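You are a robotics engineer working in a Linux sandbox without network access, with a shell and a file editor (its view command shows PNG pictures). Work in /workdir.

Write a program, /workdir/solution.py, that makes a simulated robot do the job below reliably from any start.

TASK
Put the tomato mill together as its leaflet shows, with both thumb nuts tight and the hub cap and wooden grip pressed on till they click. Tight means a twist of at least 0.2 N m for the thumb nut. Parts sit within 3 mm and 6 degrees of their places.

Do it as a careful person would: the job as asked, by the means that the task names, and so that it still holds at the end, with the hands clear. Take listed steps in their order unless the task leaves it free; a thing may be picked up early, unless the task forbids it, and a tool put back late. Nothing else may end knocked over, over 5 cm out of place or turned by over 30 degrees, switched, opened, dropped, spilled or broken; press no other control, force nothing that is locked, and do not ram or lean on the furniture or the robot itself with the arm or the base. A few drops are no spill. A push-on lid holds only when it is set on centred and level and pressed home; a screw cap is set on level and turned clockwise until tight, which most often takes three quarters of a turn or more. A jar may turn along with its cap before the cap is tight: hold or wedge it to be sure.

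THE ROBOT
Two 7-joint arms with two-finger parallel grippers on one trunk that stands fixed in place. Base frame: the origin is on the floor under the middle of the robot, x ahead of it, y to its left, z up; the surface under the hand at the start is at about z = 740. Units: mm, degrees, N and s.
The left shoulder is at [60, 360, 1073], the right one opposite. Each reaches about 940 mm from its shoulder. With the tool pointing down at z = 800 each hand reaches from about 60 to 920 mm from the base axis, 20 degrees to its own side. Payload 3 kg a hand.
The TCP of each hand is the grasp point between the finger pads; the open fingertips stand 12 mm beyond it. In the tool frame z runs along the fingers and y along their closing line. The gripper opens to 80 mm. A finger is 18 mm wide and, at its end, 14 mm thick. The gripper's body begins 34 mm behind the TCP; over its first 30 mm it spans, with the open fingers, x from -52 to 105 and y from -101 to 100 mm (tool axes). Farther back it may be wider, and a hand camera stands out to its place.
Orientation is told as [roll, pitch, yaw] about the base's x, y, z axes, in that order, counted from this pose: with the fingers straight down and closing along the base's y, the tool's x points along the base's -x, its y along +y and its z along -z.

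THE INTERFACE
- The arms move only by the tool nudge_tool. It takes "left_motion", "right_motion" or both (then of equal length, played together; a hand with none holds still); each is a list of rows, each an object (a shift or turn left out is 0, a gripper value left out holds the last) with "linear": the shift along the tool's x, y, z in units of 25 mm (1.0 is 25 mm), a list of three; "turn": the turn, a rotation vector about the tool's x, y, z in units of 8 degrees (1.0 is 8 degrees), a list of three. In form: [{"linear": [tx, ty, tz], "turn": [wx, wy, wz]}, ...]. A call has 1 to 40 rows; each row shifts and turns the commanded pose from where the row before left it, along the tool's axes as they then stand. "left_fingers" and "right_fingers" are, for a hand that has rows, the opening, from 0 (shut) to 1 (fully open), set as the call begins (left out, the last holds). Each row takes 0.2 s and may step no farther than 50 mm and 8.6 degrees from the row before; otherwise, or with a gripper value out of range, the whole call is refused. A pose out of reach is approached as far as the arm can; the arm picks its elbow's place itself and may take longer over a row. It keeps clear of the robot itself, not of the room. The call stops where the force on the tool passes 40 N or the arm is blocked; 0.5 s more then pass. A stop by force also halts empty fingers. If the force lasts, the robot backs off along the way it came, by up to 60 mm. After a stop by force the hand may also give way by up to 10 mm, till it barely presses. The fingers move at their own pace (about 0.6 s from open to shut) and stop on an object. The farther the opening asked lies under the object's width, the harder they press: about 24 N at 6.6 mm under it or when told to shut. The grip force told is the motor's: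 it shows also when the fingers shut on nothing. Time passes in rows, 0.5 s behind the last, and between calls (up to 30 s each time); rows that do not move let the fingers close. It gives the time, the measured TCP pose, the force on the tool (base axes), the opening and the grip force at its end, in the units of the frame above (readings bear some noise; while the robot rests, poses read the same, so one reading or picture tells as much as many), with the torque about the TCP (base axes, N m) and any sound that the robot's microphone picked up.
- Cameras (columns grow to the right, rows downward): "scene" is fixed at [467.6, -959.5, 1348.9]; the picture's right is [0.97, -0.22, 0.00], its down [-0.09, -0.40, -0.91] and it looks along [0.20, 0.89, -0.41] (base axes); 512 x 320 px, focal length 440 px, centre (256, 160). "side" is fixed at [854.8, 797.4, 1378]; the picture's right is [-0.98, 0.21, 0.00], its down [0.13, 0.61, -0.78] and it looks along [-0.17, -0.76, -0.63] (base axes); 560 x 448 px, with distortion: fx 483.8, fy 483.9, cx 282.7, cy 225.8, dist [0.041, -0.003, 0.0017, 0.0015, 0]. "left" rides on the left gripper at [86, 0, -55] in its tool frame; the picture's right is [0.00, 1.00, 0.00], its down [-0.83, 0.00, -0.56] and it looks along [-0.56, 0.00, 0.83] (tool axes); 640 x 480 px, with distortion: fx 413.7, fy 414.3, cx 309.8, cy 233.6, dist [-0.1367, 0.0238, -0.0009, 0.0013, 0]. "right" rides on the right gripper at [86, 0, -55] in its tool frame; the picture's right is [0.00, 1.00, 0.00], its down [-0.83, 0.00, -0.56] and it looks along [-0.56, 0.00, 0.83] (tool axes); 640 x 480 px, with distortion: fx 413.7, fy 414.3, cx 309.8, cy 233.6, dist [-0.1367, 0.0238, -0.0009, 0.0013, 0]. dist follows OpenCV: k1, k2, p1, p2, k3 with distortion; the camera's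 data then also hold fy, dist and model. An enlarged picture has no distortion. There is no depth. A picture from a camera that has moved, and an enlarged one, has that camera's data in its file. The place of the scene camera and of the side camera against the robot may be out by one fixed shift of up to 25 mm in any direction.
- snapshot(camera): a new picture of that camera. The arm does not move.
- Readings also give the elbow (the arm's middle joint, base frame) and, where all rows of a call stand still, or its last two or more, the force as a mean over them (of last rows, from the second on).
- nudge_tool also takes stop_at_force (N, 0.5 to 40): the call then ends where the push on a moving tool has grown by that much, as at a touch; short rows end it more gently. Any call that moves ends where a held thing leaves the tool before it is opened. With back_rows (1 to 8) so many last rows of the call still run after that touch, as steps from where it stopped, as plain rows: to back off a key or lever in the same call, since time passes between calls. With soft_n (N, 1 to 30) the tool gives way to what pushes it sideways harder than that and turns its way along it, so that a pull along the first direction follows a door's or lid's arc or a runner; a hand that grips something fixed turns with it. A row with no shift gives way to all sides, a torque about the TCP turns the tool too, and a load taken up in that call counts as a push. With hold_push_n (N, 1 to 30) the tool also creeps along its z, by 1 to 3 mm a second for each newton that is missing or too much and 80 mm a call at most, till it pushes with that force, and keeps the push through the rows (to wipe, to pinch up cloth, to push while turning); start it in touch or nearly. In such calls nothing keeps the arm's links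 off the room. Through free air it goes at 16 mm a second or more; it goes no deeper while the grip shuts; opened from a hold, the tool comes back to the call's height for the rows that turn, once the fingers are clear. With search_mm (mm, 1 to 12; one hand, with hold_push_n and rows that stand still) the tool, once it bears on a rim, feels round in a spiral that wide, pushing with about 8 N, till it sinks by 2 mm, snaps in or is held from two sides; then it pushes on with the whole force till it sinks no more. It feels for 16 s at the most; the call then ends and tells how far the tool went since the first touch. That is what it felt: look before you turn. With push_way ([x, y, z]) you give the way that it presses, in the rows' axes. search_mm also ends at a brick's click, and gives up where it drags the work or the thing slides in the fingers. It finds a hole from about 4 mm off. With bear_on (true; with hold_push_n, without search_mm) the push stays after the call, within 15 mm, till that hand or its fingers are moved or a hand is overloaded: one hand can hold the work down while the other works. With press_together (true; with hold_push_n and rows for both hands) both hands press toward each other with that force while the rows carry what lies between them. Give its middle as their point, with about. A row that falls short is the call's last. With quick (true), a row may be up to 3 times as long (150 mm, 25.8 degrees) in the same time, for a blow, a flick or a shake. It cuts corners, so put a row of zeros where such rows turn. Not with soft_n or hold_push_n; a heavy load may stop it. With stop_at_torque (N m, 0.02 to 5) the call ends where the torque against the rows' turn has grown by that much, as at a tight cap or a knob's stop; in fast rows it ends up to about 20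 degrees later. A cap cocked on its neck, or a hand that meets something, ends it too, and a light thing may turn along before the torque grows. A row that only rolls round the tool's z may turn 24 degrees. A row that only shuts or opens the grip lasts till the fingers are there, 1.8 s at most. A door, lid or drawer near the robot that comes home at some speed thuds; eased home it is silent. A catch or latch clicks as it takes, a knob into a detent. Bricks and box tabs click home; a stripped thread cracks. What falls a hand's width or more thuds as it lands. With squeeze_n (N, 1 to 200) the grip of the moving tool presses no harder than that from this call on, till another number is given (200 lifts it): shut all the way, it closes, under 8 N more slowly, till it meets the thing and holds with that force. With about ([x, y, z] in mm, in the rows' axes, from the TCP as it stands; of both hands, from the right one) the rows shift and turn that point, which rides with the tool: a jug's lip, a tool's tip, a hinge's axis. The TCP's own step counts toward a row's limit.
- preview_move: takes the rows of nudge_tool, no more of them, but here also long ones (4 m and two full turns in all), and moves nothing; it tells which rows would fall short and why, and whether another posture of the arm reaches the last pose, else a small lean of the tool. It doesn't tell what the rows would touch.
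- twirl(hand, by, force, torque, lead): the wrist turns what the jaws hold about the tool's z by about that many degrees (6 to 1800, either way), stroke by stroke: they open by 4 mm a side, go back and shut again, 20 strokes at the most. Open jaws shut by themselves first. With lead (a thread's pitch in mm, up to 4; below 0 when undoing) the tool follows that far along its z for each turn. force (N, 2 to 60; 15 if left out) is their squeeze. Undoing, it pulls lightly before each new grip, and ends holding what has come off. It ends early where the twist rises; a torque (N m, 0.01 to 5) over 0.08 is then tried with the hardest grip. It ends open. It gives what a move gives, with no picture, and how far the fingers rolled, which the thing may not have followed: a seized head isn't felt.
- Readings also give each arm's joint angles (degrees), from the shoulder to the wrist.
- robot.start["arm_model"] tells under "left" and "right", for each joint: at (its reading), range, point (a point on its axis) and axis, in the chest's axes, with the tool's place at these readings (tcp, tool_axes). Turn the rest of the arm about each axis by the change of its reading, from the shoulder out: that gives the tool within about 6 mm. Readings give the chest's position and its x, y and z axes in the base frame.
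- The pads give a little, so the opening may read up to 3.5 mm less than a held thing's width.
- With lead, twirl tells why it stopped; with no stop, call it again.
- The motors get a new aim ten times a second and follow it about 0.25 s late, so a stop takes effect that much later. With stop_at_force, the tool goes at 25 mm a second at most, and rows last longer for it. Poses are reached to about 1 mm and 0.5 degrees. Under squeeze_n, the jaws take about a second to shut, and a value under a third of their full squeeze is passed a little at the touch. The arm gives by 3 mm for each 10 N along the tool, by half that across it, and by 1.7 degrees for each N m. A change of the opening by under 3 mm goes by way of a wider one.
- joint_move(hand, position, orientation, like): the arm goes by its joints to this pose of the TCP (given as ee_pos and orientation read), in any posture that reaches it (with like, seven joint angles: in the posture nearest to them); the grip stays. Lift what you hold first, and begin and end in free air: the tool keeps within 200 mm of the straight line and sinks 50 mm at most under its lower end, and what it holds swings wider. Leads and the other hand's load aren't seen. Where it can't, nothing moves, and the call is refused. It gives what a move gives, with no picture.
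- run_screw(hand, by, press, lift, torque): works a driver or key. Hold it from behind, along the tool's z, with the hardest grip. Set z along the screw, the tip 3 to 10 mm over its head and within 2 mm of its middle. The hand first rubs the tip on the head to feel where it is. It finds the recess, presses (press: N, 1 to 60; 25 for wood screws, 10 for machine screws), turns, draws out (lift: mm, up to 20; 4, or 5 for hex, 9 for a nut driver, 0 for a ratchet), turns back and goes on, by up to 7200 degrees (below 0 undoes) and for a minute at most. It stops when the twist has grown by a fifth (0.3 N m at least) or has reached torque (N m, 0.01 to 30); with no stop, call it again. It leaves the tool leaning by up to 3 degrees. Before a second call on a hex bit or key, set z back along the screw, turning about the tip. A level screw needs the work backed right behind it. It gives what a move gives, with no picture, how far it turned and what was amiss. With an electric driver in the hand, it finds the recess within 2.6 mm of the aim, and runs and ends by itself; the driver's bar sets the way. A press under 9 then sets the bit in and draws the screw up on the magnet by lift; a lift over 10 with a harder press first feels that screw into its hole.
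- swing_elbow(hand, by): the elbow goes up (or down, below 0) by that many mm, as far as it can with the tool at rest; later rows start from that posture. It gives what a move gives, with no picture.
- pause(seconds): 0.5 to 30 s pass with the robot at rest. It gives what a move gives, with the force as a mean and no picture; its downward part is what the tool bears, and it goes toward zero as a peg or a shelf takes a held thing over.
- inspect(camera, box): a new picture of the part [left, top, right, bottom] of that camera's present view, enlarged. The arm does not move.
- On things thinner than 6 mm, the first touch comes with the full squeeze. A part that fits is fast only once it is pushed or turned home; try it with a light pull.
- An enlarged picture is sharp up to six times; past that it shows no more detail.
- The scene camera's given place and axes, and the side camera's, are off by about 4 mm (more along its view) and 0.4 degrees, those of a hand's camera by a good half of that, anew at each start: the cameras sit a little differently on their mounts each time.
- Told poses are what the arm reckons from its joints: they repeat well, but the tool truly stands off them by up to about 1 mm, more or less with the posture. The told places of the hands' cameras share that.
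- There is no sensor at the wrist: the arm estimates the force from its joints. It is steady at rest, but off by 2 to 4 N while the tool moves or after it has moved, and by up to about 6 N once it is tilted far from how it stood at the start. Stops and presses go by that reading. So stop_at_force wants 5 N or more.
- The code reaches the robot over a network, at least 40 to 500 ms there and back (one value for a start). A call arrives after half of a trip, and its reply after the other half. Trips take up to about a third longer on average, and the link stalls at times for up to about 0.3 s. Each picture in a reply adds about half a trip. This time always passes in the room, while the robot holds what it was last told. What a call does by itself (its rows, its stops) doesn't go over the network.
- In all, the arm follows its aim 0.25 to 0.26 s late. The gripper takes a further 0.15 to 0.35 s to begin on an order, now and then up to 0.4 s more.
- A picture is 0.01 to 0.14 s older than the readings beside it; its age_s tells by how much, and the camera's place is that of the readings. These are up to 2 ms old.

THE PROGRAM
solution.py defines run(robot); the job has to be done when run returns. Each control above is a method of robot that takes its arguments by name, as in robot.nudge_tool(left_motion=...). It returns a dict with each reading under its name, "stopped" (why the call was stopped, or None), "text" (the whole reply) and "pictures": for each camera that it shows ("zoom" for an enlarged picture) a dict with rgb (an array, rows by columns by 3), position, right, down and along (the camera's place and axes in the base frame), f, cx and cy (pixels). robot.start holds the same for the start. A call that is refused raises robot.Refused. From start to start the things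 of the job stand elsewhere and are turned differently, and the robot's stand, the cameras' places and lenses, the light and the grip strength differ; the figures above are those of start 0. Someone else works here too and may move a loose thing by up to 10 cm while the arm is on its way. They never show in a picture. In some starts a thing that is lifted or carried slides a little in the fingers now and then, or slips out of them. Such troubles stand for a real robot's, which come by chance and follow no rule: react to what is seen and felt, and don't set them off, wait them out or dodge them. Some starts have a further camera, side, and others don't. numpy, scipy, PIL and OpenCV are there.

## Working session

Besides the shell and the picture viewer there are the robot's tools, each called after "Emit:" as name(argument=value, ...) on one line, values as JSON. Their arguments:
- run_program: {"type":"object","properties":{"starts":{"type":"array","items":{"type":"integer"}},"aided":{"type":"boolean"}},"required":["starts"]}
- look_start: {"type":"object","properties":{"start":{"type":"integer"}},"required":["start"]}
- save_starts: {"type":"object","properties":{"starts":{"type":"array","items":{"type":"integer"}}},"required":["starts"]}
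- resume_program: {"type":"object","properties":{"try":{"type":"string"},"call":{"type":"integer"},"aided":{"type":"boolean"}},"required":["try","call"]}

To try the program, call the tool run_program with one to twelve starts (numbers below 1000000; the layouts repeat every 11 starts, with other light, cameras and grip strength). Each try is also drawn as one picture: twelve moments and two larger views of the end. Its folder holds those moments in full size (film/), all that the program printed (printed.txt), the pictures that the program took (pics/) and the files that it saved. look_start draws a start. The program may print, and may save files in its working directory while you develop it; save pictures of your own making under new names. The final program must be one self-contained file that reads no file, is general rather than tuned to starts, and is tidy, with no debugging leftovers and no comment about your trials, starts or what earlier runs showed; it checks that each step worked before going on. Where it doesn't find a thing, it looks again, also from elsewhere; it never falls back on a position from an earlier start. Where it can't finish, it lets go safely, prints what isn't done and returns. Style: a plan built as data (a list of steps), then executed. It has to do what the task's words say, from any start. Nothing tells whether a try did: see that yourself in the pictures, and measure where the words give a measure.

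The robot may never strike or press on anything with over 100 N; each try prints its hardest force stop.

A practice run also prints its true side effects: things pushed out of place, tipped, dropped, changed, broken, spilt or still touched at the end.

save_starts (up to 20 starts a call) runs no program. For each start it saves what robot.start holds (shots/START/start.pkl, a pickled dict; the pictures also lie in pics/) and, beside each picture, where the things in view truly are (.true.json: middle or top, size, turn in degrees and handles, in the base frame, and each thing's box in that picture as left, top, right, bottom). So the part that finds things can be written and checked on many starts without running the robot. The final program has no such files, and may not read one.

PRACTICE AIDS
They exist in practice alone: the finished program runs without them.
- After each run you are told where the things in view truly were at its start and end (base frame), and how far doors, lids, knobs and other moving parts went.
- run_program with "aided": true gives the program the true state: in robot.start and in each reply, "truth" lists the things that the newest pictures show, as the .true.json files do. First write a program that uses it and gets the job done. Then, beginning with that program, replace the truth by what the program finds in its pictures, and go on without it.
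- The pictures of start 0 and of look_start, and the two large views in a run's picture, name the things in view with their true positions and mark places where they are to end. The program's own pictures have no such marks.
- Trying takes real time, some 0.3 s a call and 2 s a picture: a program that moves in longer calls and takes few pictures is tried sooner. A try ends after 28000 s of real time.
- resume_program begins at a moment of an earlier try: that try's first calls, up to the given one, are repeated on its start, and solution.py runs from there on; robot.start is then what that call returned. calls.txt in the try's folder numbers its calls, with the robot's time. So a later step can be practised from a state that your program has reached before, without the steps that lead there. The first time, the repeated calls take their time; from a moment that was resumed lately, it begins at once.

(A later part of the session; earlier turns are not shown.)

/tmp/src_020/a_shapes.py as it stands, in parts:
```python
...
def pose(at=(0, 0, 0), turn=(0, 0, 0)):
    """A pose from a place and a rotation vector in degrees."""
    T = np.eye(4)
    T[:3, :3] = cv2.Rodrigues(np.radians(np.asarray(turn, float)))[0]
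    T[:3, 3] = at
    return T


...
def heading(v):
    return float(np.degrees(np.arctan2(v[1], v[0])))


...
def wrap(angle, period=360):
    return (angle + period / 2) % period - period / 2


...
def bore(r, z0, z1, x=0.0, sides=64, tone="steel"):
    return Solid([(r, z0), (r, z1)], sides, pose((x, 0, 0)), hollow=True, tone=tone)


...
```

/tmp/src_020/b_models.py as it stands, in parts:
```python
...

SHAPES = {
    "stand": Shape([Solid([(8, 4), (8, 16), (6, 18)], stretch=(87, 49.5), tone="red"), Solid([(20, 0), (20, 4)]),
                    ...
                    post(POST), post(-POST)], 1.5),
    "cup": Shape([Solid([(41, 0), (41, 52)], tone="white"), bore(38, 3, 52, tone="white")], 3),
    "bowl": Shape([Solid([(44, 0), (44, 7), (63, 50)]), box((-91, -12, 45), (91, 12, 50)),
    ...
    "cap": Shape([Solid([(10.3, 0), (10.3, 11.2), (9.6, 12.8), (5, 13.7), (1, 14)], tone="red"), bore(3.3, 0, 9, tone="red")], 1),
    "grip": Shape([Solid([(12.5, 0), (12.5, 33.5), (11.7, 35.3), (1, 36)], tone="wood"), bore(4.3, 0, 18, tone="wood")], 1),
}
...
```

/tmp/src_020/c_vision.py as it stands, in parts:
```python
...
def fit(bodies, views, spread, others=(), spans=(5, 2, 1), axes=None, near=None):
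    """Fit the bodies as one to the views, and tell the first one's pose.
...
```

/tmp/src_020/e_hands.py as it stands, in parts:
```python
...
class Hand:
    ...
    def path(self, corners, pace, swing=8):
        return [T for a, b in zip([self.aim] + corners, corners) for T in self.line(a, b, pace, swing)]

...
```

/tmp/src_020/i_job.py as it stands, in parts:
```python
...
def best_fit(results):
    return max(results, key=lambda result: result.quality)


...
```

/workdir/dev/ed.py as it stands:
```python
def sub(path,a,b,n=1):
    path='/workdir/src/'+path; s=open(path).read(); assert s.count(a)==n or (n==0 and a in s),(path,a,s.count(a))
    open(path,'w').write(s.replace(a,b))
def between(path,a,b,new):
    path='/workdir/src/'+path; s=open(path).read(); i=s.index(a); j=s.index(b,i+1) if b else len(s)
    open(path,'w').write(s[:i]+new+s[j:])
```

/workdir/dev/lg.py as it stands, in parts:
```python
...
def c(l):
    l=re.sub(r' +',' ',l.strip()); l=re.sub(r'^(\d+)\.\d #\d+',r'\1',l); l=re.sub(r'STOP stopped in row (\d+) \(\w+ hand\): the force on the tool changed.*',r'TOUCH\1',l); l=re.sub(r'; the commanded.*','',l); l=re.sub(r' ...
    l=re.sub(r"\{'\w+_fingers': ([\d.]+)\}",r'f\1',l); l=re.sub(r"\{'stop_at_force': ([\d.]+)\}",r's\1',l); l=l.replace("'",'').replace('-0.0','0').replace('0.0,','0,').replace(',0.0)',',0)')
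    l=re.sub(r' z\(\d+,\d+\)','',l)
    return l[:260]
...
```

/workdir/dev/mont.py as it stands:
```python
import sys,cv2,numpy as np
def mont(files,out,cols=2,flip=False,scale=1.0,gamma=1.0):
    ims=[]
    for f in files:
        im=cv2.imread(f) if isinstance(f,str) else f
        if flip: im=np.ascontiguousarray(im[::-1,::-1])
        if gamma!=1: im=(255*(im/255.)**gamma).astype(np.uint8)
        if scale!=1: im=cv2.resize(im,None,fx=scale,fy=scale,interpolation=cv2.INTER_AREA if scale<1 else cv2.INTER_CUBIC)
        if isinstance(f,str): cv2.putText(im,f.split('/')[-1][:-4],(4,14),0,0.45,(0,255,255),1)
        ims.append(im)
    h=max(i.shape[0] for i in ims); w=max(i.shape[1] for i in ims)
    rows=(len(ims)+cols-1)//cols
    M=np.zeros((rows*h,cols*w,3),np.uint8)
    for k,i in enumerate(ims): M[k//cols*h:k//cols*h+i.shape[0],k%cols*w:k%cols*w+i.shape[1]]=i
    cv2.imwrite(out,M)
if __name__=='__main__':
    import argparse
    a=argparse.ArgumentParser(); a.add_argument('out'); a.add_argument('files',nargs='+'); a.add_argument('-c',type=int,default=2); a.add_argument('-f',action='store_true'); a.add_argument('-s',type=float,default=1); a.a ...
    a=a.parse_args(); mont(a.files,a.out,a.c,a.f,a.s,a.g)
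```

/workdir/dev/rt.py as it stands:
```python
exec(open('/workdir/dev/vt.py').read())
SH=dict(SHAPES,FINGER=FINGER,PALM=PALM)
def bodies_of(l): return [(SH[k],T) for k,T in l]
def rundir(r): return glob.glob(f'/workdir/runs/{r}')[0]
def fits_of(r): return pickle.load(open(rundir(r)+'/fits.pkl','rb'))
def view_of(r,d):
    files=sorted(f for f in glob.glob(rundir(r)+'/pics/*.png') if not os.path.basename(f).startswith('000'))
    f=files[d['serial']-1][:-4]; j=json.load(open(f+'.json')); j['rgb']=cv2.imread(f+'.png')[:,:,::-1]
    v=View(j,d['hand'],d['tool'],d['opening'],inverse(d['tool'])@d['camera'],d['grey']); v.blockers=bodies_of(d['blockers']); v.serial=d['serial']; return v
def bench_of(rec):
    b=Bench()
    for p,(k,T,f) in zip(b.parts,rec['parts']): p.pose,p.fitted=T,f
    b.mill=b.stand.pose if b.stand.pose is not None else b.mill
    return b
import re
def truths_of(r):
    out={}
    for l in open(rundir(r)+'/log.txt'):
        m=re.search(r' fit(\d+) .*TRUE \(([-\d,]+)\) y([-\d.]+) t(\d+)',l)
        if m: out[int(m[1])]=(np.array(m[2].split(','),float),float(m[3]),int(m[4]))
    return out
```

```bash
cd /workdir; export OMP_NUM_THREADS=1 OPENBLAS_NUM_THREADS=1; cat dev/vt.py | head -40; for s in 9 12 10 4; do echo == $s; grep -n -E 'fit[0-9]+ (see_held|line_up|fit_on_guide|refit_rider|refit look_close) +crank' runs/020_start$s/log.txt | sed -E 's/ +/ /g; s/ z\([0-9,]+\)//; s/d \([^)]*\) \([^)]*\) //' | cut -c1-170 | head -24; done
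```

```text
import sys,json,glob,os,time,pickle
src=''.join(open(f).read() for f in sorted(glob.glob('/workdir/src/[a-z]_*.py')))
exec(compile(src,'src','exec'))
sys.path.insert(0,'/workdir/dev')
from mont import mont
R0=np.diag([-1.,1.,-1.])
def loadview(path,hand,opening,mount=CAMERA,grey=None):
    j=json.load(open(path+'.json')); j['rgb']=cv2.imread(path+'.png')[:,:,::-1]
    C=np.eye(4); U,_,V=np.linalg.svd(np.array([j['right'],j['down'],j['along']]).T); C[:3,:3]=U@V; C[:3,3]=j['position']
    told=CAMERA.copy(); told[:3,3]={'left':(85.8,0,-54.2),'right':(85.7,0,-53.3)}[hand]
    v=View(j,hand,C@inverse(told),opening,mount,grey)
    if grey is None: v.grey=np.array([118,114,104.])
    return v
def draw(view,bodies,crop=None,out=400,gamma=0.8,others=()):
    im=(255*(view.image/255)**gamma).astype(np.uint8)[:,:,::-1].copy(); allp=[]
    for shape,T in bodies:
        p,w=shape.outline(apply(inverse(T),view.eye)); p=apply(T,p); p=p[view.sees(p,list(bodies)+list(others))]; allp.append(view.project(p))
    allp=np.vstack(allp)
    if len(allp)==0: return np.zeros((out,out,3),np.uint8)
    lo,hi=allp.min(0),allp.max(0); c=(lo+hi)/2; h=max(hi-lo)/2*1.15+4
    s=out/(2*h); M=np.array([[-s,0,out/2+s*c[0]],[0,-s,out/2+s*c[1]]])
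    im=cv2.warpAffine(im,M,(out,out),flags=cv2.INTER_CUBIC)
    for q in allp@M[:,:2].T+M[:,2]: cv2.circle(im,(int(q[0]*16),int(q[1]*16)),12,(0,255,0),-1,cv2.LINE_AA,4)
    return im
def survey(s,h): return [f[:-4] for f in sorted(glob.glob(f'/workdir/runs/008_start{s}/pics/*_{h}.png'))[1:3]]
def drawfingers(v,m):
    im=(255*(v.image/255)**.6).astype(np.uint8)[:,:,::-1].copy(); im=cv2.resize(im,None,fx=2,fy=2,interpolation=cv2.INTER_CUBIC); v.mount_at(m)
    for a,b in FINGER_EDGES:
        for s in (1,-1):
            p=(np.linspace(a,b,10)+(0,v.opening/2,0))*(1,s,1)
            for q in (v.project(apply(v.tool,p))+0.5)*2-0.5: cv2.circle(im,(int(q[0]*16),int(q[1]*16)),16,(0,255,0),-1,cv2.LINE_AA,4)
    return np.hstack([im[640:,60:380],im[640:,860:1180]])
KIND={'mill stand':'stand','catch cup':'cup','mill bowl':'bowl','sieve disc':'sieve','paddle spindle':'spindle','steel spring':'spring','bridge bar':'bridge','spacer sleeve':'sleeve','crank arm':'crank','thumb nut':'nut','hub cap':'cap','wooden grip':'grip'}
def truepose(t):
    k=KIND[t['name']]; T=pose((t['centre'][0],t['centre'][1],t['foot_top_z'][0]),(0,0,t['yaw']))
    if k=='crank': T=T@pose((-22,0,0))
    if k=='spindle': T=T@pose((3.2,2.9,0))
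    return k,T
def truths(s):
    out={}
== 9
726:1066.1 #378 fit469 refit look_close crank ['l96'] e0.69 c0.91 s0.97 mid (665.5,-84.3,754.2) y-97.3 t0.0 TRUE (665,-84,754) y-97.0 t0
734:1074.8 #384 fit470 see_held crank ['l97'] e0.54 c0.96 s0.85 mid (664.8,-84.3,768.6) y-98.3 t1.6 TRUE (662,-83,768) y-105.0 t2
738:1080.5 #387 fit473 see_held crank ['l98'] e0.61 c0.84 s0.87 mid (770.7,93.9,953.7) y-97.2 t0.1 TRUE (768,94,954) y-104.0 t1
742:1080.5 #387 fit479 line_up crank ['l98'] e0.62 c0.86 s0.87 mid (770.9,94.8,953.0) y-97.3 t0.4 TRUE (768,94,954) y-104.0 t1
751:1088.0 #391 fit480 see_held crank ['l99'] e0.64 c0.73 s0.78 mid (771.0,92.3,920.0) y-98.2 t0.7 TRUE (768,93,920) y-105.0 t1
755:1088.0 #391 fit486 line_up crank ['l99'] e0.64 c0.73 s0.76 mid (771.0,93.6,918.9) y-98.2 t0.5 TRUE (768,93,920) y-105.0 t1
765:1092.4 #394 fit490 fit_on_guide crank ['l100'] e0.60 c0.67 s0.90 mid (769.6,92.4,919.3) y-100.1 t1.0 TRUE (768,93,920) y-104.0 t1
894:1240.1 #468 fit541 refit_rider crank ['l116'] e0.69 c0.64 s0.81 mid (769.3,93.4,919.6) y-104.0 t0.0 TRUE (769,93,919) y-103.0 t2
917:1263.6 #480 fit548 refit_rider crank ['l117'] e0.65 c0.68 s0.74 mid (768.3,94.5,919.5) y-104.3 t0.0 TRUE (768,93,919) y-102.0 t5
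936:1281.7 #489 fit557 refit_rider crank ['l119'] e0.66 c0.69 s0.74 mid (767.6,94.2,919.5) y-105.7 t0.0 TRUE (767,92,919) y-103.0 t5
957:1304.4 #500 fit563 refit_rider crank ['l121'] e0.64 c0.54 s0.55 mid (767.2,94.4,919.4) y-106.4 t0.0 TRUE (767,93,919) y-104.0 t5
971:1313.8 #504 fit573 refit_rider crank ['l123'] e0.57 c0.39 s0.31 mid (766.9,92.5,919.6) y-104.3 t0.0 TRUE (767,93,919) y-104.0 t5
980:1324.3 #510 fit575 refit_rider crank ['l124'] e0.50 c0.24 s0.45 mid (772.0,91.8,919.5) y-92.0 t0.0 TRUE (772,92,919) y-96.0 t5
== 12
999:1203.5 #547 fit631 refit look_close crank ['l142'] e0.79 c0.85 s0.91 mid (674.3,-62.1,754.0) y-121.0 t0.0 TRUE (674,-63,754) y-121.0 t0
1007:1210.3 #553 fit632 see_held crank ['l143'] e0.70 c0.89 s0.55 mid (674.8,-63.4,768.9) y-119.8 t0.6 TRUE (676,-65,768) y-117.0 t0
1011:1215.3 #556 fit635 see_held crank ['l144'] e0.74 c0.92 s0.56 mid (767.5,105.2,953.2) y-86.0 t0.2 TRUE (769,104,953) y-84.0 t1
1012:1215.3 #556 fit636 see_held crank ['l144'] e0.75 c0.92 s0.56 mid (767.7,105.0,953.0) y-86.0 t0.1 TRUE (769,104,953) y-84.0 t1
1016:1215.3 #556 fit641 line_up crank ['l144'] e0.76 c0.93 s0.55 mid (767.6,105.0,952.5) y-86.1 t0.3 TRUE (769,104,953) y-84.0 t1
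1025:1221.3 #560 fit642 see_held crank ['l145'] e0.78 c0.78 s0.48 mid (766.5,105.1,920.9) y-86.7 t1.0 TRUE (768,104,920) y-84.0 t1
1029:1221.3 #560 fit648 line_up crank ['l145'] e0.79 c0.80 s0.51 mid (766.4,105.3,920.4) y-86.8 t1.1 TRUE (768,104,920) y-84.0 t1
1038:1225.5 #564 fit649 see_held crank ['l146'] e0.75 c0.80 s0.49 mid (766.1,103.7,920.0) y-90.2 t0.6 TRUE (768,103,920) y-87.0 t1
1042:1225.5 #564 fit655 line_up crank ['l146'] e0.76 c0.80 s0.48 mid (766.1,103.8,919.7) y-90.2 t0.5 TRUE (768,103,920) y-87.0 t1
1052:1229.5 #567 fit659 fit_on_guide crank ['l147'] e0.69 c0.77 s0.90 mid (767.3,102.8,918.8) y-88.5 t1.9 TRUE (768,103,919) y-87.0 t5
1154:1309.7 #618 fit706 refit_rider crank ['l163'] e0.64 c0.50 s0.77 mid (767.0,104.4,919.3) y-87.2 t0.0 TRUE (768,103,919) y-86.0 t2
1176:1329.9 #630 fit713 refit_rider crank ['l164'] e0.55 c0.45 s0.71 mid (766.6,104.5,919.5) y-89.2 t0.0 TRUE (767,103,919) y-87.0 t5
1196:1345.4 #639 fit722 refit_rider crank ['l166'] e0.57 c0.42 s0.66 mid (766.2,104.1,919.5) y-89.6 t0.0 TRUE (767,103,919) y-87.0 t5
1215:1360.9 #648 fit731 refit_rider crank ['l168'] e0.56 c0.40 s0.67 mid (766.2,104.0,919.4) y-89.8 t0.0 TRUE (767,103,919) y-87.0 t5
1234:1378.1 #657 fit740 refit_rider crank ['l170'] e0.57 c0.45 s0.70 mid (766.1,104.3,919.4) y-90.2 t0.0 TRUE (767,103,919) y-88.0 t5
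1253:1393.5 #666 fit749 refit_rider crank ['l172'] e0.55 c0.49 s0.69 mid (764.8,103.6,919.5) y-93.2 t0.0 TRUE (766,103,919) y-89.0 t5
1305:1448.8 #698 fit765 refit_rider crank ['l181'] e0.54 c0.56 s0.79 mid (764.9,104.2,919.4) y-92.4 t0.0 TRUE (766,103,919) y-89.0 t5
1327:1469.3 #710 fit772 refit_rider crank ['l182'] e0.52 c0.57 s0.75 mid (764.0,104.3,919.5) y-95.3 t0.0 TRUE (766,103,919) y-90.0 t5
1344:1479.8 #717 fit781 refit_rider crank ['l184'] e0.60 c0.59 s0.67 mid (763.8,104.8,919.5) y-95.6 t0.0 TRUE (764,104,919) y-93.0 t5
1360:1483.6 #722 fit790 refit_rider crank ['l186'] e0.68 c0.58 s0.66 mid (762.7,105.7,919.4) y-98.1 t0.0 TRUE (763,104,919) y-96.0 t4
1379:1502.2 #731 fit799 refit_rider crank ['l188'] e0.55 c0.63 s0.75 mid (761.6,105.6,919.4) y-100.1 t0.0 TRUE (762,104,919) y-96.0 t5
1398:1517.5 #740 fit808 refit_rider crank ['l190'] e0.57 c0.61 s0.76 mid (761.3,105.4,919.4) y-100.9 t0.0 TRUE (762,103,919) y-97.0 t5
1450:1574.5 #772 fit824 refit_rider crank ['l199'] e0.56 c0.70 s0.78 mid (761.3,105.2,919.4) y-100.7 t0.0 TRUE (762,104,919) y-97.0 t5
1473:1595.1 #784 fit831 refit_rider crank ['l200'] e0.56 c0.62 s0.74 mid (761.0,105.0,919.4) y-102.1 t0.0 TRUE (762,103,919) y-98.0 t5
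== 10
872:1750.2 #472 fit467 refit look_close crank ['l106'] e0.69 c0.85 s0.95 mid (661.3,-99.6,754.1) y-57.6 t0.0 TRUE (661,-100,754) y-57.0 t0
880:1757.3 #478 fit468 see_held crank ['l107'] e0.69 c0.84 s0.63 mid (662.2,-99.5,769.6) y-55.9 t0.4 TRUE (664,-100,768) y-53.0 t0
884:1762.9 #481 fit471 see_held crank ['l108'] e0.71 c0.85 s0.65 mid (761.4,97.9,953.0) y-85.9 t0.4 TRUE (762,98,952) y-83.0 t0
885:1762.9 #481 fit472 see_held crank ['l108'] e0.82 c0.85 s0.72 mid (762.3,97.5,952.5) y-84.1 t0.7 TRUE (762,98,952) y-83.0 t0
889:1762.9 #481 fit477 line_up crank ['l108'] e0.83 c0.85 s0.72 mid (762.0,97.9,951.7) y-84.1 t0.7 TRUE (762,98,952) y-83.0 t0
898:1769.0 #485 fit478 see_held crank ['l109'] e0.84 c0.72 s0.64 mid (760.7,96.9,920.3) y-87.7 t0.1 TRUE (760,97,920) y-87.0 t0
902:1769.0 #485 fit484 line_up crank ['l109'] e0.83 c0.73 s0.69 mid (760.7,97.2,920.2) y-87.7 t0.3 TRUE (760,97,920) y-87.0 t0
912:1772.6 #488 fit488 fit_on_guide crank ['l110'] e0.75 c0.71 s0.87 mid (760.8,97.6,918.2) y-87.5 t2.6 TRUE (761,96,919) y-87.0 t5
1017:1853.0 #541 fit534 refit_rider crank ['l123'] e0.68 c0.45 s0.77 mid (760.8,97.9,919.4) y-87.2 t0.0 TRUE (760,97,919) y-86.0 t2
1034:1869.5 #549 fit541 refit_rider crank ['l124'] e0.62 c0.41 s0.59 mid (760.1,98.4,919.5) y-90.0 t0.0 TRUE (759,97,919) y-88.0 t4
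1047:1873.3 #553 fit548 refit_rider crank ['l125'] e0.68 c0.44 s0.56 mid (759.6,99.3,919.4) y-91.5 t0.0 TRUE (759,98,919) y-90.0 t2
1058:1879.2 #557 fit552 refit_rider crank ['l126'] e0.74 c0.43 s0.48 mid (759.0,98.3,919.5) y-91.7 t0.0 TRUE (759,97,919) y-89.0 t4
1069:1883.1 #560 fit560 refit_rider crank ['l127'] e0.61 c0.32 s0.34 mid (759.7,97.2,919.5) y-89.7 t0.0 TRUE (759,97,919) y-89.0 t4
1078:1892.3 #566 fit562 refit_rider crank ['l128'] e0.62 c0.28 s0.34 mid (761.1,97.3,919.5) y-86.3 t0.0 TRUE (761,97,919) y-86.0 t5
== 4
854:1617.8 #471 fit477 refit look_close crank ['l115'] e0.77 c0.96 s0.96 mid (662.5,-78.1,754.1) y-87.9 t0.0 TRUE (662,-79,754) y-88.0 t0
862:1626.5 #477 fit478 see_held crank ['l116'] e0.74 c0.97 s0.65 mid (663.3,-78.8,770.3) y-86.4 t0.3 TRUE (664,-81,768) y-84.0 t0
866:1632.7 #480 fit481 see_held crank ['l117'] e0.86 c0.96 s0.68 mid (778.6,104.3,952.5) y-95.2 t0.6 TRUE (778,103,951) y-95.0 t0
867:1632.7 #480 fit482 see_held crank ['l117'] e0.87 c0.96 s0.68 mid (778.7,104.2,952.3) y-95.3 t0.5 TRUE (778,103,951) y-95.0 t0
871:1632.7 #480 fit487 line_up crank ['l117'] e0.87 c0.95 s0.68 mid (778.7,104.6,951.6) y-95.3 t0.5 TRUE (778,103,951) y-95.0 t0
880:1640.1 #484 fit488 see_held crank ['l118'] e0.85 c0.83 s0.58 mid (777.2,103.7,920.9) y-98.5 t0.2 TRUE (777,102,920) y-98.0 t0
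884:1640.1 #484 fit494 line_up crank ['l118'] e0.88 c0.84 s0.60 mid (777.1,104.8,919.6) y-98.5 t0.2 TRUE (777,102,920) y-98.0 t0
894:1644.2 #487 fit498 fit_on_guide crank ['l119'] e0.71 c0.74 s0.87 mid (777.6,104.3,919.3) y-98.3 t1.8 TRUE (777,102,919) y-98.0 t5
995:1744.1 #540 fit543 refit_rider crank ['l132'] e0.71 c0.52 s0.81 mid (777.5,103.7,919.6) y-98.7 t0.0 TRUE (776,102,919) y-98.0 t2
1010:1754.4 #546 fit547 refit_rider crank ['l133'] e0.76 c0.36 s0.63 mid (777.1,105.1,919.5) y-100.1 t0.0 TRUE (776,103,919) y-99.0 t2
1021:1759.1 #549 fit555 refit_rider crank ['l134'] e0.63 c0.32 s0.36 mid (776.2,102.2,919.6) y-98.3 t0.0 TRUE (776,103,919) y-99.0 t2
1030:1769.5 #555 fit557 refit_rider crank ['l135'] e0.61 c0.34 s0.36 mid (776.7,101.9,919.5) y-96.2 t0.0 TRUE (776,103,919) y-98.0 t2
```

```bash
cd /workdir; export OMP_NUM_THREADS=1 OPENBLAS_NUM_THREADS=1; cat > /tmp/e1.py <<'EOF'
exec(open('/workdir/dev/ed.py').read())
sub('b_models.py' if 'SHAPES = {' in open('/workdir/src/b_models.py').read() else 'a_shapes.py','[(12.5, 0), (12.5, 33.5), (11.7, 35.3), (1, 36)]','[(12.5, 0), (12.5, 31.5), (11.05, 34.6), (1, 35.6)]')
sub('b_models.py','bore(38, 3, 52, tone="white")','bore(38, 3, 52)')
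EOF
python3 /tmp/e1.py
cat > dev/v16.py <<'EOF'
exec(open('/workdir/dev/rt.py').read())
# turn fits of crank / bowl
kind=sys.argv[1]; core=float(sys.argv[2])
for s in (9,12,10,4,11):
    r=f'020_start{s}'; F=fits_of(r); TR=truths_of(r); n=0
    for i,f in enumerate(F):
        if f['who'] in('line_up','fit_on_guide','refit_rider','see_held') and f['bodies'][0][0]==kind and not f['near'] and i in TR and n<9:
            n+=1
            views=[view_of(r,d) for d in f['views']]; T=f['result'][0]; sh=SH[kind]; others=bodies_of(f['others'])
            def near(p): return np.linalg.norm((p-T[:3,3])[:,:2],axis=1)>core
            t=time.process_time()
            res=[fit([(sh,T@pose(turn=a*Z))],views,(0.4,0.4,0.4,0.3,0.3 if kind=='bowl' else 1.5,3),others,(3,1.2,0.8),T,near) for a in (-10,-5,0,5,10)]
            b=best_fit(res); per=180 if kind=='bowl' else 360
            full=fit([(sh,T)],views,(1,1,1,1,1.5,5),others,(4,1.5,1),T)
            print(s,i,f['who'][:8],'was %.1f'%wrap(heading(T[:3,0])-TR[i][1],per),'wide %.1f'%wrap(heading(full.pose[:3,0])-TR[i][1],per),'multi %.1f e%.2f'%(wrap(heading(b.pose[:3,0])-TR[i][1],per),b.edges),' '.join('%.0f:%.2f'%(wrap(heading(x.pose[:3,0])-TR[i][1],per),x.edges) for x in res),'%.1fs'%(time.process_time()-t))
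EOF
python3 dev/v16.py crank 16; python3 dev/v16.py bowl 65
```

```text
9 470 see_held was 6.7 wide 2.3 multi -0.5 e0.73 -1:0.71 -1:0.73 4:0.30 10:0.28 15:0.09 0.1s
9 473 see_held was 6.8 wide 2.7 multi 0.1 e0.71 -0:0.71 0:0.71 4:0.36 10:0.46 18:0.30 0.1s
9 479 line_up was 6.7 wide 3.0 multi -0.1 e0.73 -0:0.73 -0:0.73 4:0.36 10:0.46 15:0.25 0.1s
9 480 see_held was 6.8 wide 3.0 multi 0.0 e0.73 -0:0.72 0:0.73 10:0.50 10:0.51 19:0.37 0.1s
9 486 line_up was 6.8 wide 9.9 multi 0.1 e0.76 -0:0.75 0:0.76 10:0.51 10:0.49 16:0.34 0.1s
9 490 fit_on_g was 3.9 wide -0.3 multi 0.1 e0.72 -3:0.42 -0:0.72 0:0.72 10:0.32 13:0.31 0.2s
9 541 refit_ri was -1.0 wide -0.9 multi -0.2 e0.73 -9:0.28 -1:0.72 -0:0.73 -0:0.73 9:0.26 0.2s
9 548 refit_ri was -2.3 wide -1.3 multi -1.5 e0.69 -15:0.27 -2:0.66 -2:0.66 -2:0.69 8:0.25 0.1s
9 557 refit_ri was -2.7 wide -1.8 multi -2.3 e0.70 -9:0.34 -2:0.67 -3:0.69 -2:0.70 9:0.28 0.1s
12 632 see_held was -2.8 wide -0.2 multi 0.4 e0.83 -15:0.45 -7:0.38 0:0.82 0:0.83 5:0.37 0.1s
12 635 see_held was -2.0 wide 0.3 multi 0.7 e0.68 -10:0.39 -8:0.40 1:0.67 1:0.68 7:0.34 0.1s
12 636 see_held was -2.0 wide 0.3 multi 0.7 e0.68 -10:0.38 -8:0.42 1:0.67 1:0.68 7:0.34 0.1s
12 641 line_up was -2.1 wide 0.2 multi 0.5 e0.67 -10:0.38 -6:0.41 0:0.67 0:0.67 7:0.34 0.1s
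12 642 see_held was -2.7 wide -2.7 multi 0.2 e0.66 -10:0.37 -3:0.63 -3:0.65 0:0.66 7:0.31 0.1s
12 648 line_up was -2.8 wide -2.8 multi 0.1 e0.66 -10:0.39 -7:0.52 -3:0.65 0:0.66 7:0.31 0.1s
12 649 see_held was -3.2 wide -3.2 multi -0.2 e0.66 -11:0.36 -6:0.47 -3:0.56 -0:0.66 6:0.33 0.1s
12 655 line_up was -3.2 wide -3.2 multi -0.3 e0.66 -11:0.38 -6:0.47 -3:0.57 -0:0.66 6:0.33 0.1s
12 659 fit_on_g was -1.5 wide -0.5 multi -0.3 e0.70 -11:0.34 -3:0.49 -0:0.70 2:0.47 11:0.27 0.2s
10 468 see_held was -2.9 wide -2.6 multi 0.2 e0.68 -16:0.48 -5:0.51 0:0.67 0:0.68 7:0.44 0.1s
10 471 see_held was -2.9 wide -1.0 multi -0.8 e0.73 -11:0.49 -7:0.42 -1:0.73 -1:0.73 4:0.43 0.1s
10 472 see_held was -1.1 wide -1.0 multi -0.8 e0.74 -11:0.48 -3:0.56 -1:0.74 1:0.53 6:0.44 0.1s
10 477 line_up was -1.1 wide -1.1 multi -0.9 e0.74 -11:0.48 -3:0.60 -1:0.74 1:0.56 11:0.40 0.1s
10 478 see_held was -0.7 wide -0.7 multi -0.6 e0.77 -11:0.50 -3:0.56 -1:0.77 2:0.52 11:0.34 0.1s
10 484 line_up was -0.7 wide -0.7 multi -0.6 e0.77 -11:0.50 -3:0.54 -1:0.77 2:0.52 11:0.34 0.1s
10 488 fit_on_g was -0.5 wide -0.4 multi -0.3 e0.71 -10:0.38 -3:0.42 -0:0.71 2:0.45 11:0.34 0.1s
10 534 refit_ri was -1.2 wide -1.0 multi -0.8 e0.67 -14:0.30 -2:0.61 -1:0.67 1:0.41 9:0.33 0.2s
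10 541 refit_ri was -2.0 wide -0.9 multi -0.6 e0.70 -16:0.38 -4:0.56 -1:0.68 -1:0.70 8:0.41 0.1s
4 478 see_held was -2.4 wide -2.1 multi 0.2 e0.72 -15:0.39 -3:0.72 -3:0.66 0:0.72 7:0.26 0.1s
4 481 see_held was -0.2 wide -0.2 multi -0.0 e0.78 -10:0.28 -3:0.53 -0:0.78 3:0.41 11:0.27 0.1s
4 482 see_held was -0.3 wide -0.3 multi -0.1 e0.78 -10:0.28 -3:0.52 -0:0.78 1:0.54 11:0.27 0.1s
4 487 line_up was -0.3 wide -0.3 multi -0.2 e0.79 -10:0.27 -3:0.54 -0:0.79 3:0.41 11:0.28 0.1s
4 488 see_held was -0.5 wide -0.5 multi -0.4 e0.76 -11:0.28 -3:0.53 -0:0.76 2:0.37 11:0.44 0.1s
4 494 line_up was -0.5 wide -0.5 multi -0.4 e0.79 -11:0.29 -3:0.61 -0:0.79 1:0.42 11:0.41 0.1s
4 498 fit_on_g was -0.3 wide -0.3 multi -0.2 e0.70 -10:0.32 -3:0.39 -0:0.70 1:0.46 11:0.27 0.1s
4 543 refit_ri was -0.7 wide -0.6 multi -0.0 e0.74 -11:0.28 -3:0.57 -0:0.74 -0:0.74 10:0.27 0.1s
4 547 refit_ri was -1.1 wide -0.5 multi -0.7 e0.74 -11:0.23 -1:0.72 -1:0.74 -0:0.74 12:0.21 0.1s
9 94 see_held was -0.9 wide 0.2 multi -0.1 e0.71 -7:0.45 -7:0.45 -0:0.71 0:0.71 7:0.37 0.1s
9 97 see_held was -0.1 wide 0.2 multi 0.1 e0.79 -7:0.45 -5:0.52 0:0.78 0:0.79 12:0.41 0.1s
9 104 line_up was 0.3 wide 0.4 multi 0.4 e0.67 -7:0.27 -6:0.34 0:0.67 6:0.33 12:0.28 0.2s
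9 106 see_held was 0.0 wide 0.3 multi -0.0 e0.80 -7:0.38 -7:0.36 -0:0.78 -0:0.80 6:0.39 0.1s
9 113 line_up was 0.3 wide 0.2 multi 0.0 e0.63 -11:0.18 -6:0.30 0:0.63 6:0.31 12:0.26 0.2s
9 115 see_held was 0.4 wide 0.4 multi 0.4 e0.70 -7:0.48 -5:0.56 0:0.70 1:0.67 7:0.33 0.1s
9 122 line_up was 0.2 wide 0.2 multi 0.2 e0.73 -9:0.24 -6:0.28 0:0.73 6:0.30 11:0.22 0.2s
9 128 fit_on_g was 0.4 wide 0.4 multi 0.4 e0.72 -9:0.18 -5:0.26 0:0.72 7:0.26 10:0.21 0.2s
9 167 refit_ri was -0.1 wide 0.1 multi -0.1 e0.72 -8:0.33 -4:0.40 -0:0.72 3:0.31 8:0.19 0.1s
12 169 see_held was -0.7 wide 0.3 multi -0.2 e0.68 -7:0.47 -7:0.48 -0:0.65 -0:0.68 6:0.33 0.1s
12 170 see_held was -0.6 wide 0.3 multi -0.3 e0.68 -7:0.47 -7:0.46 -0:0.68 1:0.67 6:0.33 0.1s
12 172 see_held was -3.8 wide -6.7 multi 0.1 e0.78 -13:0.39 -6:0.49 -0:0.77 0:0.78 6:0.43 0.1s
12 179 line_up was -3.8 wide -0.5 multi 0.3 e0.70 -13:0.24 -6:0.32 0:0.69 0:0.70 6:0.37 0.2s
12 181 see_held was -3.6 wide -5.6 multi 0.6 e0.82 -10:0.36 -7:0.41 1:0.81 1:0.82 8:0.40 0.1s
12 188 line_up was -3.5 wide -5.5 multi 0.2 e0.72 -12:0.19 -7:0.30 0:0.72 0:0.72 6:0.36 0.2s
12 190 see_held was -3.5 wide -5.8 multi 1.0 e0.71 -17:0.30 -6:0.47 -5:0.45 1:0.71 7:0.36 0.1s
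12 197 line_up was -3.6 wide -2.5 multi 1.6 e0.66 -14:0.18 -10:0.24 -1:0.45 2:0.66 7:0.30 0.2s
12 199 see_held was -4.9 wide -5.8 multi 0.2 e0.73 -19:0.32 -7:0.44 -6:0.44 0:0.73 1:0.64 0.1s
10 76 see_held was -1.4 wide -0.1 multi -0.6 e0.72 -8:0.60 -8:0.58 -1:0.71 -1:0.72 6:0.33 0.1s
10 79 see_held was -1.0 wide 0.1 multi -0.1 e0.77 -8:0.64 -8:0.64 -0:0.77 -0:0.76 13:0.47 0.1s
10 80 see_held was -0.1 wide 0.1 multi -0.0 e0.77 -8:0.60 -8:0.61 -0:0.77 1:0.68 13:0.48 0.1s
10 86 line_up was -0.2 wide -0.1 multi -0.1 e0.78 -11:0.30 -7:0.37 -0:0.78 7:0.37 12:0.32 0.2s
10 88 see_held was -1.2 wide -0.1 multi -0.3 e0.77 -10:0.44 -9:0.46 -0:0.77 -0:0.77 7:0.45 0.1s
10 95 line_up was -0.4 wide -0.3 multi -0.3 e0.71 -10:0.37 -7:0.34 -0:0.71 5:0.40 10:0.36 0.2s
10 97 see_held was -0.7 wide 0.2 multi -0.0 e0.77 -7:0.58 -7:0.58 -0:0.75 -0:0.77 7:0.36 0.1s
10 104 line_up was -0.5 wide -0.5 multi -0.5 e0.74 -10:0.37 -7:0.34 -0:0.74 6:0.38 10:0.34 0.2s
10 110 fit_on_g was -0.5 wide -0.5 multi -0.5 e0.73 -10:0.33 -6:0.33 -1:0.73 5:0.37 8:0.32 0.2s
4 66 see_held was -2.6 wide -4.5 multi -3.2 e0.57 -10:0.41 -4:0.49 -3:0.57 3:0.25 4:0.26 0.1s
4 67 see_held was -0.5 wide 0.3 multi 0.0 e0.78 -7:0.47 -7:0.47 -0:0.77 0:0.78 7:0.31 0.1s
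4 69 see_held was 0.2 wide 0.4 multi 0.1 e0.88 -7:0.46 -6:0.51 -0:0.87 0:0.88 12:0.38 0.1s
4 76 line_up was -0.1 wide -0.2 multi 0.4 e0.67 -8:0.24 -6:0.30 0:0.66 0:0.67 7:0.27 0.2s
4 78 see_held was 0.5 wide 0.6 multi 0.1 e0.84 -9:0.39 -7:0.47 0:0.84 1:0.81 12:0.40 0.1s
4 85 line_up was 0.4 wide 0.3 multi 0.8 e0.66 -9:0.22 -5:0.32 1:0.66 6:0.30 12:0.28 0.2s
4 87 see_held was 0.9 wide 0.8 multi 1.5 e0.71 -8:0.43 -6:0.49 1:0.71 1:0.71 8:0.28 0.1s
4 94 line_up was 0.9 wide 0.9 multi 1.2 e0.66 -7:0.28 -6:0.29 1:0.66 3:0.38 13:0.28 0.2s
4 100 fit_on_g was 0.4 wide 0.4 multi 0.5 e0.63 -10:0.19 -3:0.26 0:0.63 5:0.28 12:0.21 0.2s
11 66 see_held was -3.1 wide -5.8 multi -8.2 e0.63 -10:0.55 -8:0.63 -3:0.63 -3:0.62 5:0.35 0.1s
11 67 see_held was -3.1 wide -3.4 multi -0.9 e0.63 -10:0.45 -9:0.43 -2:0.57 -1:0.63 4:0.43 0.1s
11 69 see_held was -4.8 wide -6.7 multi 0.2 e0.82 -13:0.37 -7:0.55 -6:0.64 0:0.82 2:0.78 0.1s
11 76 line_up was -5.4 wide -6.8 multi -0.0 e0.77 -17:0.22 -7:0.37 -4:0.41 -0:0.77 0:0.77 0.2s
11 78 see_held was -5.0 wide -6.2 multi 0.2 e0.80 -11:0.30 -6:0.55 -6:0.53 0:0.80 1:0.73 0.1s
11 85 line_up was -5.6 wide -6.0 multi 0.4 e0.73 -12:0.26 -7:0.35 -5:0.40 0:0.73 0:0.73 0.2s
11 87 see_held was -5.5 wide -6.2 multi 1.5 e0.64 -19:0.35 -11:0.41 -5:0.45 2:0.64 2:0.62 0.1s
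11 94 line_up was -5.6 wide -5.5 multi 0.4 e0.70 -15:0.22 -11:0.23 -5:0.33 0:0.69 0:0.70 0.2s
11 96 see_held was -6.6 wide -7.7 multi -0.1 e0.75 -20:0.43 -9:0.40 -7:0.46 -1:0.72 -0:0.75 0.1s
```

```bash
cd /workdir; export OMP_NUM_THREADS=1 OPENBLAS_NUM_THREADS=1; cat > dev/v17.py <<'EOF'
exec(open('/workdir/dev/rt.py').read())
import collections
kind='spindle'; out=collections.defaultdict(list)
for r in [os.path.basename(x) for x in glob.glob('/workdir/runs/020_*')+glob.glob('/workdir/runs/018_*')]:
    try: F=fits_of(r); TR=truths_of(r)
    except Exception: continue
    for i,f in enumerate(F):
        if f['who'] in('line_up','fit_on_guide','refit_rider','see_held','refit') and f['bodies'][0][0]==kind and not f['near'] and i in TR and f['result'][1]>.45 and f['views'][0]['zoom']:
            views=[view_of(r,d) for d in f['views']]; T=f['result'][0]; sh=SH[kind]; others=bodies_of(f['others'])
            def near(p): return np.linalg.norm((p-T[:3,3])[:,:2],axis=1)>14
            res=[fit([(sh,T@pose(turn=a*Z))],views,(0.4,0.4,0.4,0.3,0.3,3),others,(3,1.2,0.8),T,near) for a in (-10,-5,0,5,10)]
            b=best_fit(res)
            out[f['who']].append((wrap(heading(T[:3,0])-TR[i][1],120),wrap(heading(b.pose[:3,0])-TR[i][1],120),b.edges))
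for k,v in out.items():
    v=np.array(v); print(k,len(v),'was',np.median(v[:,0]).round(1),v[:,0].std().round(1),'multi',np.median(v[:,1]).round(1),v[:,1].std().round(1),'e',v[:,2].mean().round(2)); print('   ',' '.join('%.0f/%.0f'%tuple(x[:2]) for x in v[:40]))
EOF
python3 dev/v17.py
```

```text
refit 28 was -1.0 0.7 multi -1.5 0.7 e 0.64
    -1/-2 -0/-2 -1/-2 -1/-2 -2/-3 1/-1 1/-2 -1/-1 -1/-1 0/0 0/-2 -1/-1 -1/-1 -1/-2 -2/-2 -1/-1 -0/-1 -0/-1 -1/-1 0/0 -1/-1 -1/-2 -1/-1 -0/-2 -1/-2 -0/-1 0/0 -1/-2
see_held 94 was -1.2 0.8 multi -1.4 1.5 e 0.62
    -1/-1 1/0 -0/-1 -0/-1 -1/-1 -0/-2 -2/-2 -2/-2 -1/-1 -1/-1 1/1 -0/2 -2/-2 -1/-1 -2/-2 1/1 1/1 1/-0 -0/-2 -2/-2 -2/-2 0/-4 -1/-2 -2/-1 -1/-1 -1/-1 -2/-2 -2/-2 -2/-2 -2/-2 -2/-2 -2/-2 -2/-2 -2/-2 -2/-2 -2/-2 -2/-2 -2/9 -1/-1 -1/-1
line_up 24 was -1.1 0.6 multi -1.3 0.4 e 0.57
    0/-1 -0/-1 -1/-1 -1/-1 -1/-1 -2/-2 0/-0 -0/-1 -1/-0 -1/-1 -1/-1 -2/-1 -1/-1 -1/-1 -2/-2 -1/-1 -2/-2 -1/-1 -1/-1 -1/-1 -1/-1 -1/-1 -2/-2 -2/-2
fit_on_guide 4 was -0.2 0.7 multi -1.5 0.4 e 0.53
    0/-1 -1/-1 0/-2 -1/-1
refit_rider 44 was -1.3 2.1 multi -1.6 3.5 e 0.67
    0/0 -1/-1 -1/-1 -2/-1 -2/-1 -3/-2 -3/-2 -3/-6 0/-9 3/-2 -0/-8 -1/-1 0/-2 -1/-1 -1/-1 -2/-1 -3/-3 -3/-3 -3/-2 1/0 -4/-6 -1/-2 -1/-1 -1/-1 -1/-1 -1/-0 -3/-2 -2/-2 -2/-1 -2/-2 4/13 -6/-12 0/0 -1/-2 -1/-1 -4/-3 -1/-1 -2/-3 -5/-4 -5/-5
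```

```bash
cd /workdir; for s in 9 12 10 4; do echo == $s; grep -E "twirl \{|stop_at_torque|fit_on_guide +nut" runs/020_start$s/log.txt | sed -E "s/ +/ /g; s/\{'by.*'lead': 1.25\}//; s/ z\([0-9,]+\)//; s/d \([^)]*\) \([^)]*\) //; s/'//g; s/stopped in row//; s/; the commanded.*//" | cut -c1-260 | head -14; done
```

```text
== 9
 691.8 #325 twirl  [fingers rolled: 1090.0, strokes: 7] (767.3,37.5,921.0) 40.8 T (0.49,-0.01,0.11) STOP None
 757.3 #327 twirl  [fingers rolled: 900.0, strokes: 6] (767.4,37.6,916.8) 40.9 T (0.53,0.10,0.00) STOP None
 808.2 #329 twirl  [fingers rolled: 389.0, strokes: 5, stopped: the twist at the wrist rose to the torque asked for] (767.1,37.5,917.5) 40.6 T (0.34,0.22,-0.07) STOP the twist at the wrist rose to the torque asked for
 815.3 #332 . l 19 {stop_at_torque: 0.3} (768.2,37.2,917.3) (0.1,-0.1,8.6) F (0.5,-1.9,0.0) T(0.33,0.27,-0.22) w 25.4 STOP  5 (left hand): the torque grew by the amount asked
 818.9 #335 fit431 fit_on_guide nut [l86] e0.87 c0.82 s0.79 mid (767.5,37.3,908.9) y-94.0 t0.1 TRUE (768,37,909) y-36.0 t0
 818.9 #335 fit432 fit_on_guide nut [l86] e0.87 c0.82 s0.79 mid (767.0,37.2,909.5) y-94.0 t0.2 TRUE (768,37,909) y-36.0 t0
 916.5 #355 twirl  [fingers rolled: 1070.0, strokes: 7] (779.2,192.7,921.6) 40.8 T (0.28,0.32,-0.01) STOP None
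 982.5 #357 twirl  [fingers rolled: 900.0, strokes: 6] (778.5,192.9,918.7) 40.8 T (0.59,0.13,-0.19) STOP None
1033.5 #359 twirl  [fingers rolled: 397.0, strokes: 5, stopped: the twist at the wrist rose to the torque asked for] (778.8,192.9,916.9) 40.6 T (0.26,0.21,-0.13) STOP the twist at the wrist rose to the torque asked for
1040.8 #362 . l 19 {stop_at_torque: 0.3} (779.8,193.0,917.3) (0.0,-0.2,4.9) F (1.3,-0.2,0.2) T(0.28,0.27,-0.30) w 25.6 STOP  5 (left hand): the torque grew by the amount asked
1044.4 #365 fit458 fit_on_guide nut [l92] e0.87 c0.77 s0.78 mid (779.4,192.8,908.7) y-94.4 t0.4 TRUE (779,193,909) y-68.0 t0
== 12
 871.7 #494 twirl  [fingers rolled: 1090.0, strokes: 7] (772.7,49.3,921.4) 41.3 T (0.27,0.11,0.19) STOP None
 934.5 #496 twirl  [fingers rolled: 890.0, strokes: 6] (772.7,49.4,918.0) 40.9 T (-0.14,0.11,0.00) STOP None
 973.8 #498 twirl  [fingers rolled: 245.0, strokes: 4, stopped: it turns too hard, or the strokes slip, at about 0.28 N m] (772.9,49.8,916.5) 40.2 T (0.08,-0.10,0.07) STOP it turns too hard, or the strokes slip, at about 0.28 N m
 981.0 #501 . l 19 {stop_at_torque: 0.3} (772.9,49.4,916.5) (0.0,-0.2,18.5) F (1.3,-1.0,-0.7) T(0.02,-0.03,0.07) w 25.9 STOP  2 (left hand): the torque grew by the amount asked
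 984.1 #504 fit596 fit_on_guide nut [l132] e0.86 c0.80 s0.79 mid (772.4,49.2,908.5) y-84.5 t0.1 TRUE (772,49,909) y-87.0 t0
1073.0 #524 twirl  [fingers rolled: 1080.0, strokes: 7] (757.7,204.7,921.8) 40.9 T (0.29,-0.03,0.10) STOP None
1136.0 #526 twirl  [fingers rolled: 900.0, strokes: 6] (758.1,204.5,918.2) 40.9 T (0.11,0.09,0.15) STOP None
1173.4 #528 twirl  [fingers rolled: 326.0, strokes: 4, stopped: the twist at the wrist rose to the torque asked for] (757.3,205.1,915.8) 40.9 T (0.17,-0.06,0.06) STOP the twist at the wrist rose to the torque asked for
1183.7 #531 . l 19 {stop_at_torque: 0.3} (758.1,205.1,915.8) (-0.1,0.2,-8.0) F (-0.2,-0.3,-0.3) T(0.06,-0.12,-0.01) w 25.9 STOP  8 (left hand): the torque grew by the amount asked
1186.7 #534 fit620 fit_on_guide nut [l138] e0.89 c0.80 s0.77 mid (758.3,204.5,908.4) y-84.7 t0.2 TRUE (758,205,909) y-138.0 t0
== 10
 606.4 #347 twirl  [fingers rolled: 1090.0, strokes: 7] (769.4,40.4,921.7) 40.7 T (-0.32,-0.10,-0.08) STOP None
 670.2 #349 twirl  [fingers rolled: 900.0, strokes: 6] (769.2,40.7,917.1) 40.9 T (-0.26,-0.15,-0.06) STOP None
 736.3 #351 twirl  [fingers rolled: 890.0, strokes: 6] (767.4,40.8,916.3) 40.5 T (-0.19,0.01,0.00) STOP None
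 750.9 #354 . l 19 {stop_at_torque: 0.3} (770.1,39.1,916.4) (-0.2,0.1,-55.8) F (-2.5,-1.0,1.7) T(-0.22,-0.05,-0.06) w 26.0 
 821.1 #357 twirl  [fingers rolled: 900.0, strokes: 6] (769.2,39.9,920.0) 41.2 T (-0.20,-0.11,-0.12) STOP None
 835.5 #360 . l 19 {stop_at_torque: 0.3} (768.3,38.8,916.6) (-0.1,0.1,-55.9) F (-0.7,-2.3,-0.5) T(-0.15,0.11,0.08) w 26.2 
 907.1 #363 twirl  [fingers rolled: 900.0, strokes: 6] (765.9,38.2,918.4) 40.9 T (-0.08,-0.12,-0.08) STOP None
 918.5 #366 . l 19 {stop_at_torque: 0.3} (769.7,38.0,918.5) (0.0,0.0,-9.9) F (0.4,-1.0,2.6) T(-0.15,-0.04,0.05) w 25.8 STOP  9 (left hand): the torque grew by the amount asked
 921.6 #369 fit415 fit_on_guide nut [l90] e0.86 c0.75 s0.81 mid (765.8,38.5,908.7) y-85.5 t0.3 TRUE (765,39,909) y-24.0 t0
1012.1 #389 twirl  [fingers rolled: 1080.0, strokes: 7] (753.7,194.3,921.9) 40.9 T (-0.12,0.07,0.01) STOP None
1075.8 #391 twirl  [fingers rolled: 900.0, strokes: 6] (753.8,194.2,918.3) 40.9 T (-0.11,-0.05,-0.02) STOP None
1150.3 #393 twirl  [fingers rolled: 760.0, strokes: 7, stopped: the twist at the wrist rose to the torque asked for] (753.4,194.1,917.9) 40.2 T (-0.06,-0.03,-0.13) STOP the twist at the wrist rose to the torque asked for
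1161.1 #396 . l 19 {stop_at_torque: 0.3} (754.3,193.3,916.6) (0.2,-0.1,-56.2) F (-1.9,-0.5,2.3) T(-0.17,0.02,-0.05) w 26.0 
1205.2 #399 twirl  [fingers rolled: 407.0, strokes: 5, stopped: the twist at the wrist rose to the torque asked for] (752.6,195.1,917.0) 41.9 T (-0.05,-0.03,-0.03) STOP the twist at the wrist rose to the torque asked for
== 4
 749.6 #370 twirl  [fingers rolled: 1090.0, strokes: 7] (772.6,51.3,921.8) 40.9 T (0.05,0.01,-0.11) STOP None
 813.7 #372 twirl  [fingers rolled: 900.0, strokes: 6] (772.7,51.2,917.9) 40.9 T (-0.14,0.08,-0.05) STOP None
 883.3 #374 twirl  [fingers rolled: 461.0, strokes: 8, stopped: the twist at the wrist rose to the torque asked for] (771.9,50.9,916.3) 40.8 T (0.01,0.11,0.04) STOP the twist at the wrist rose to the torque asked for
 897.2 #377 . l 19 {stop_at_torque: 0.3} (773.8,49.4,916.1) (0.1,0.1,-56.0) F (-1.2,-2.7,0.9) T(0.04,0.11,0.05) w 26.2 
 969.3 #380 twirl  [fingers rolled: 970.0, strokes: 6] (771.9,50.7,916.9) 40.4 T (0.05,0.06,-0.03) STOP None
 984.0 #383 . l 19 {stop_at_torque: 0.3} (773.7,48.2,916.8) (-0.2,0.3,-55.9) F (-3.3,-3.9,-1.2) T(0.10,0.06,-0.13) w 26.2 
1065.7 #386 twirl  [fingers rolled: 687.0, strokes: 8] (772.3,50.1,917.1) 41.7 T (0.00,0.09,-0.03) STOP None
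1080.0 #389 . l 19 {stop_at_torque: 0.3} (773.2,47.9,917.2) (-0.1,0.2,-55.8) F (-0.6,-4.5,0.8) T(0.07,0.23,0.04) w 26.2 
1162.3 #392 twirl  [fingers rolled: 872.0, strokes: 7] (773.0,51.4,919.8) 40.6 T (-0.09,0.09,0.02) STOP None
1176.7 #395 . l 19 {stop_at_torque: 0.3} (772.5,47.8,917.5) (0.1,0.0,-55.9) F (0.0,-3.8,0.2) T(-0.16,0.18,0.13) w 26.2 
1206.5 #411 fit430 fit_on_guide nut [l103] e0.82 c0.68 s0.80 mid (772.7,50.5,908.8) y-96.9 t0.3 TRUE (771,49,909) y-26.0 t0
1276.6 #416 twirl  [fingers rolled: 900.0, strokes: 6] (769.0,50.8,917.9) 40.9 T (0.06,0.01,-0.05) STOP None
1292.2 #419 . l 19 {stop_at_torque: 0.3} (771.5,47.8,917.5) (-0.1,0.1,-55.4) F (-3.2,-1.4,0.9) T(-0.02,0.01,0.17) w 26.2 
1368.7 #422 twirl  [fingers rolled: 900.0, strokes: 6] (771.8,48.2,919.2) 40.9 T (0.11,0.09,-0.07) STOP None
```

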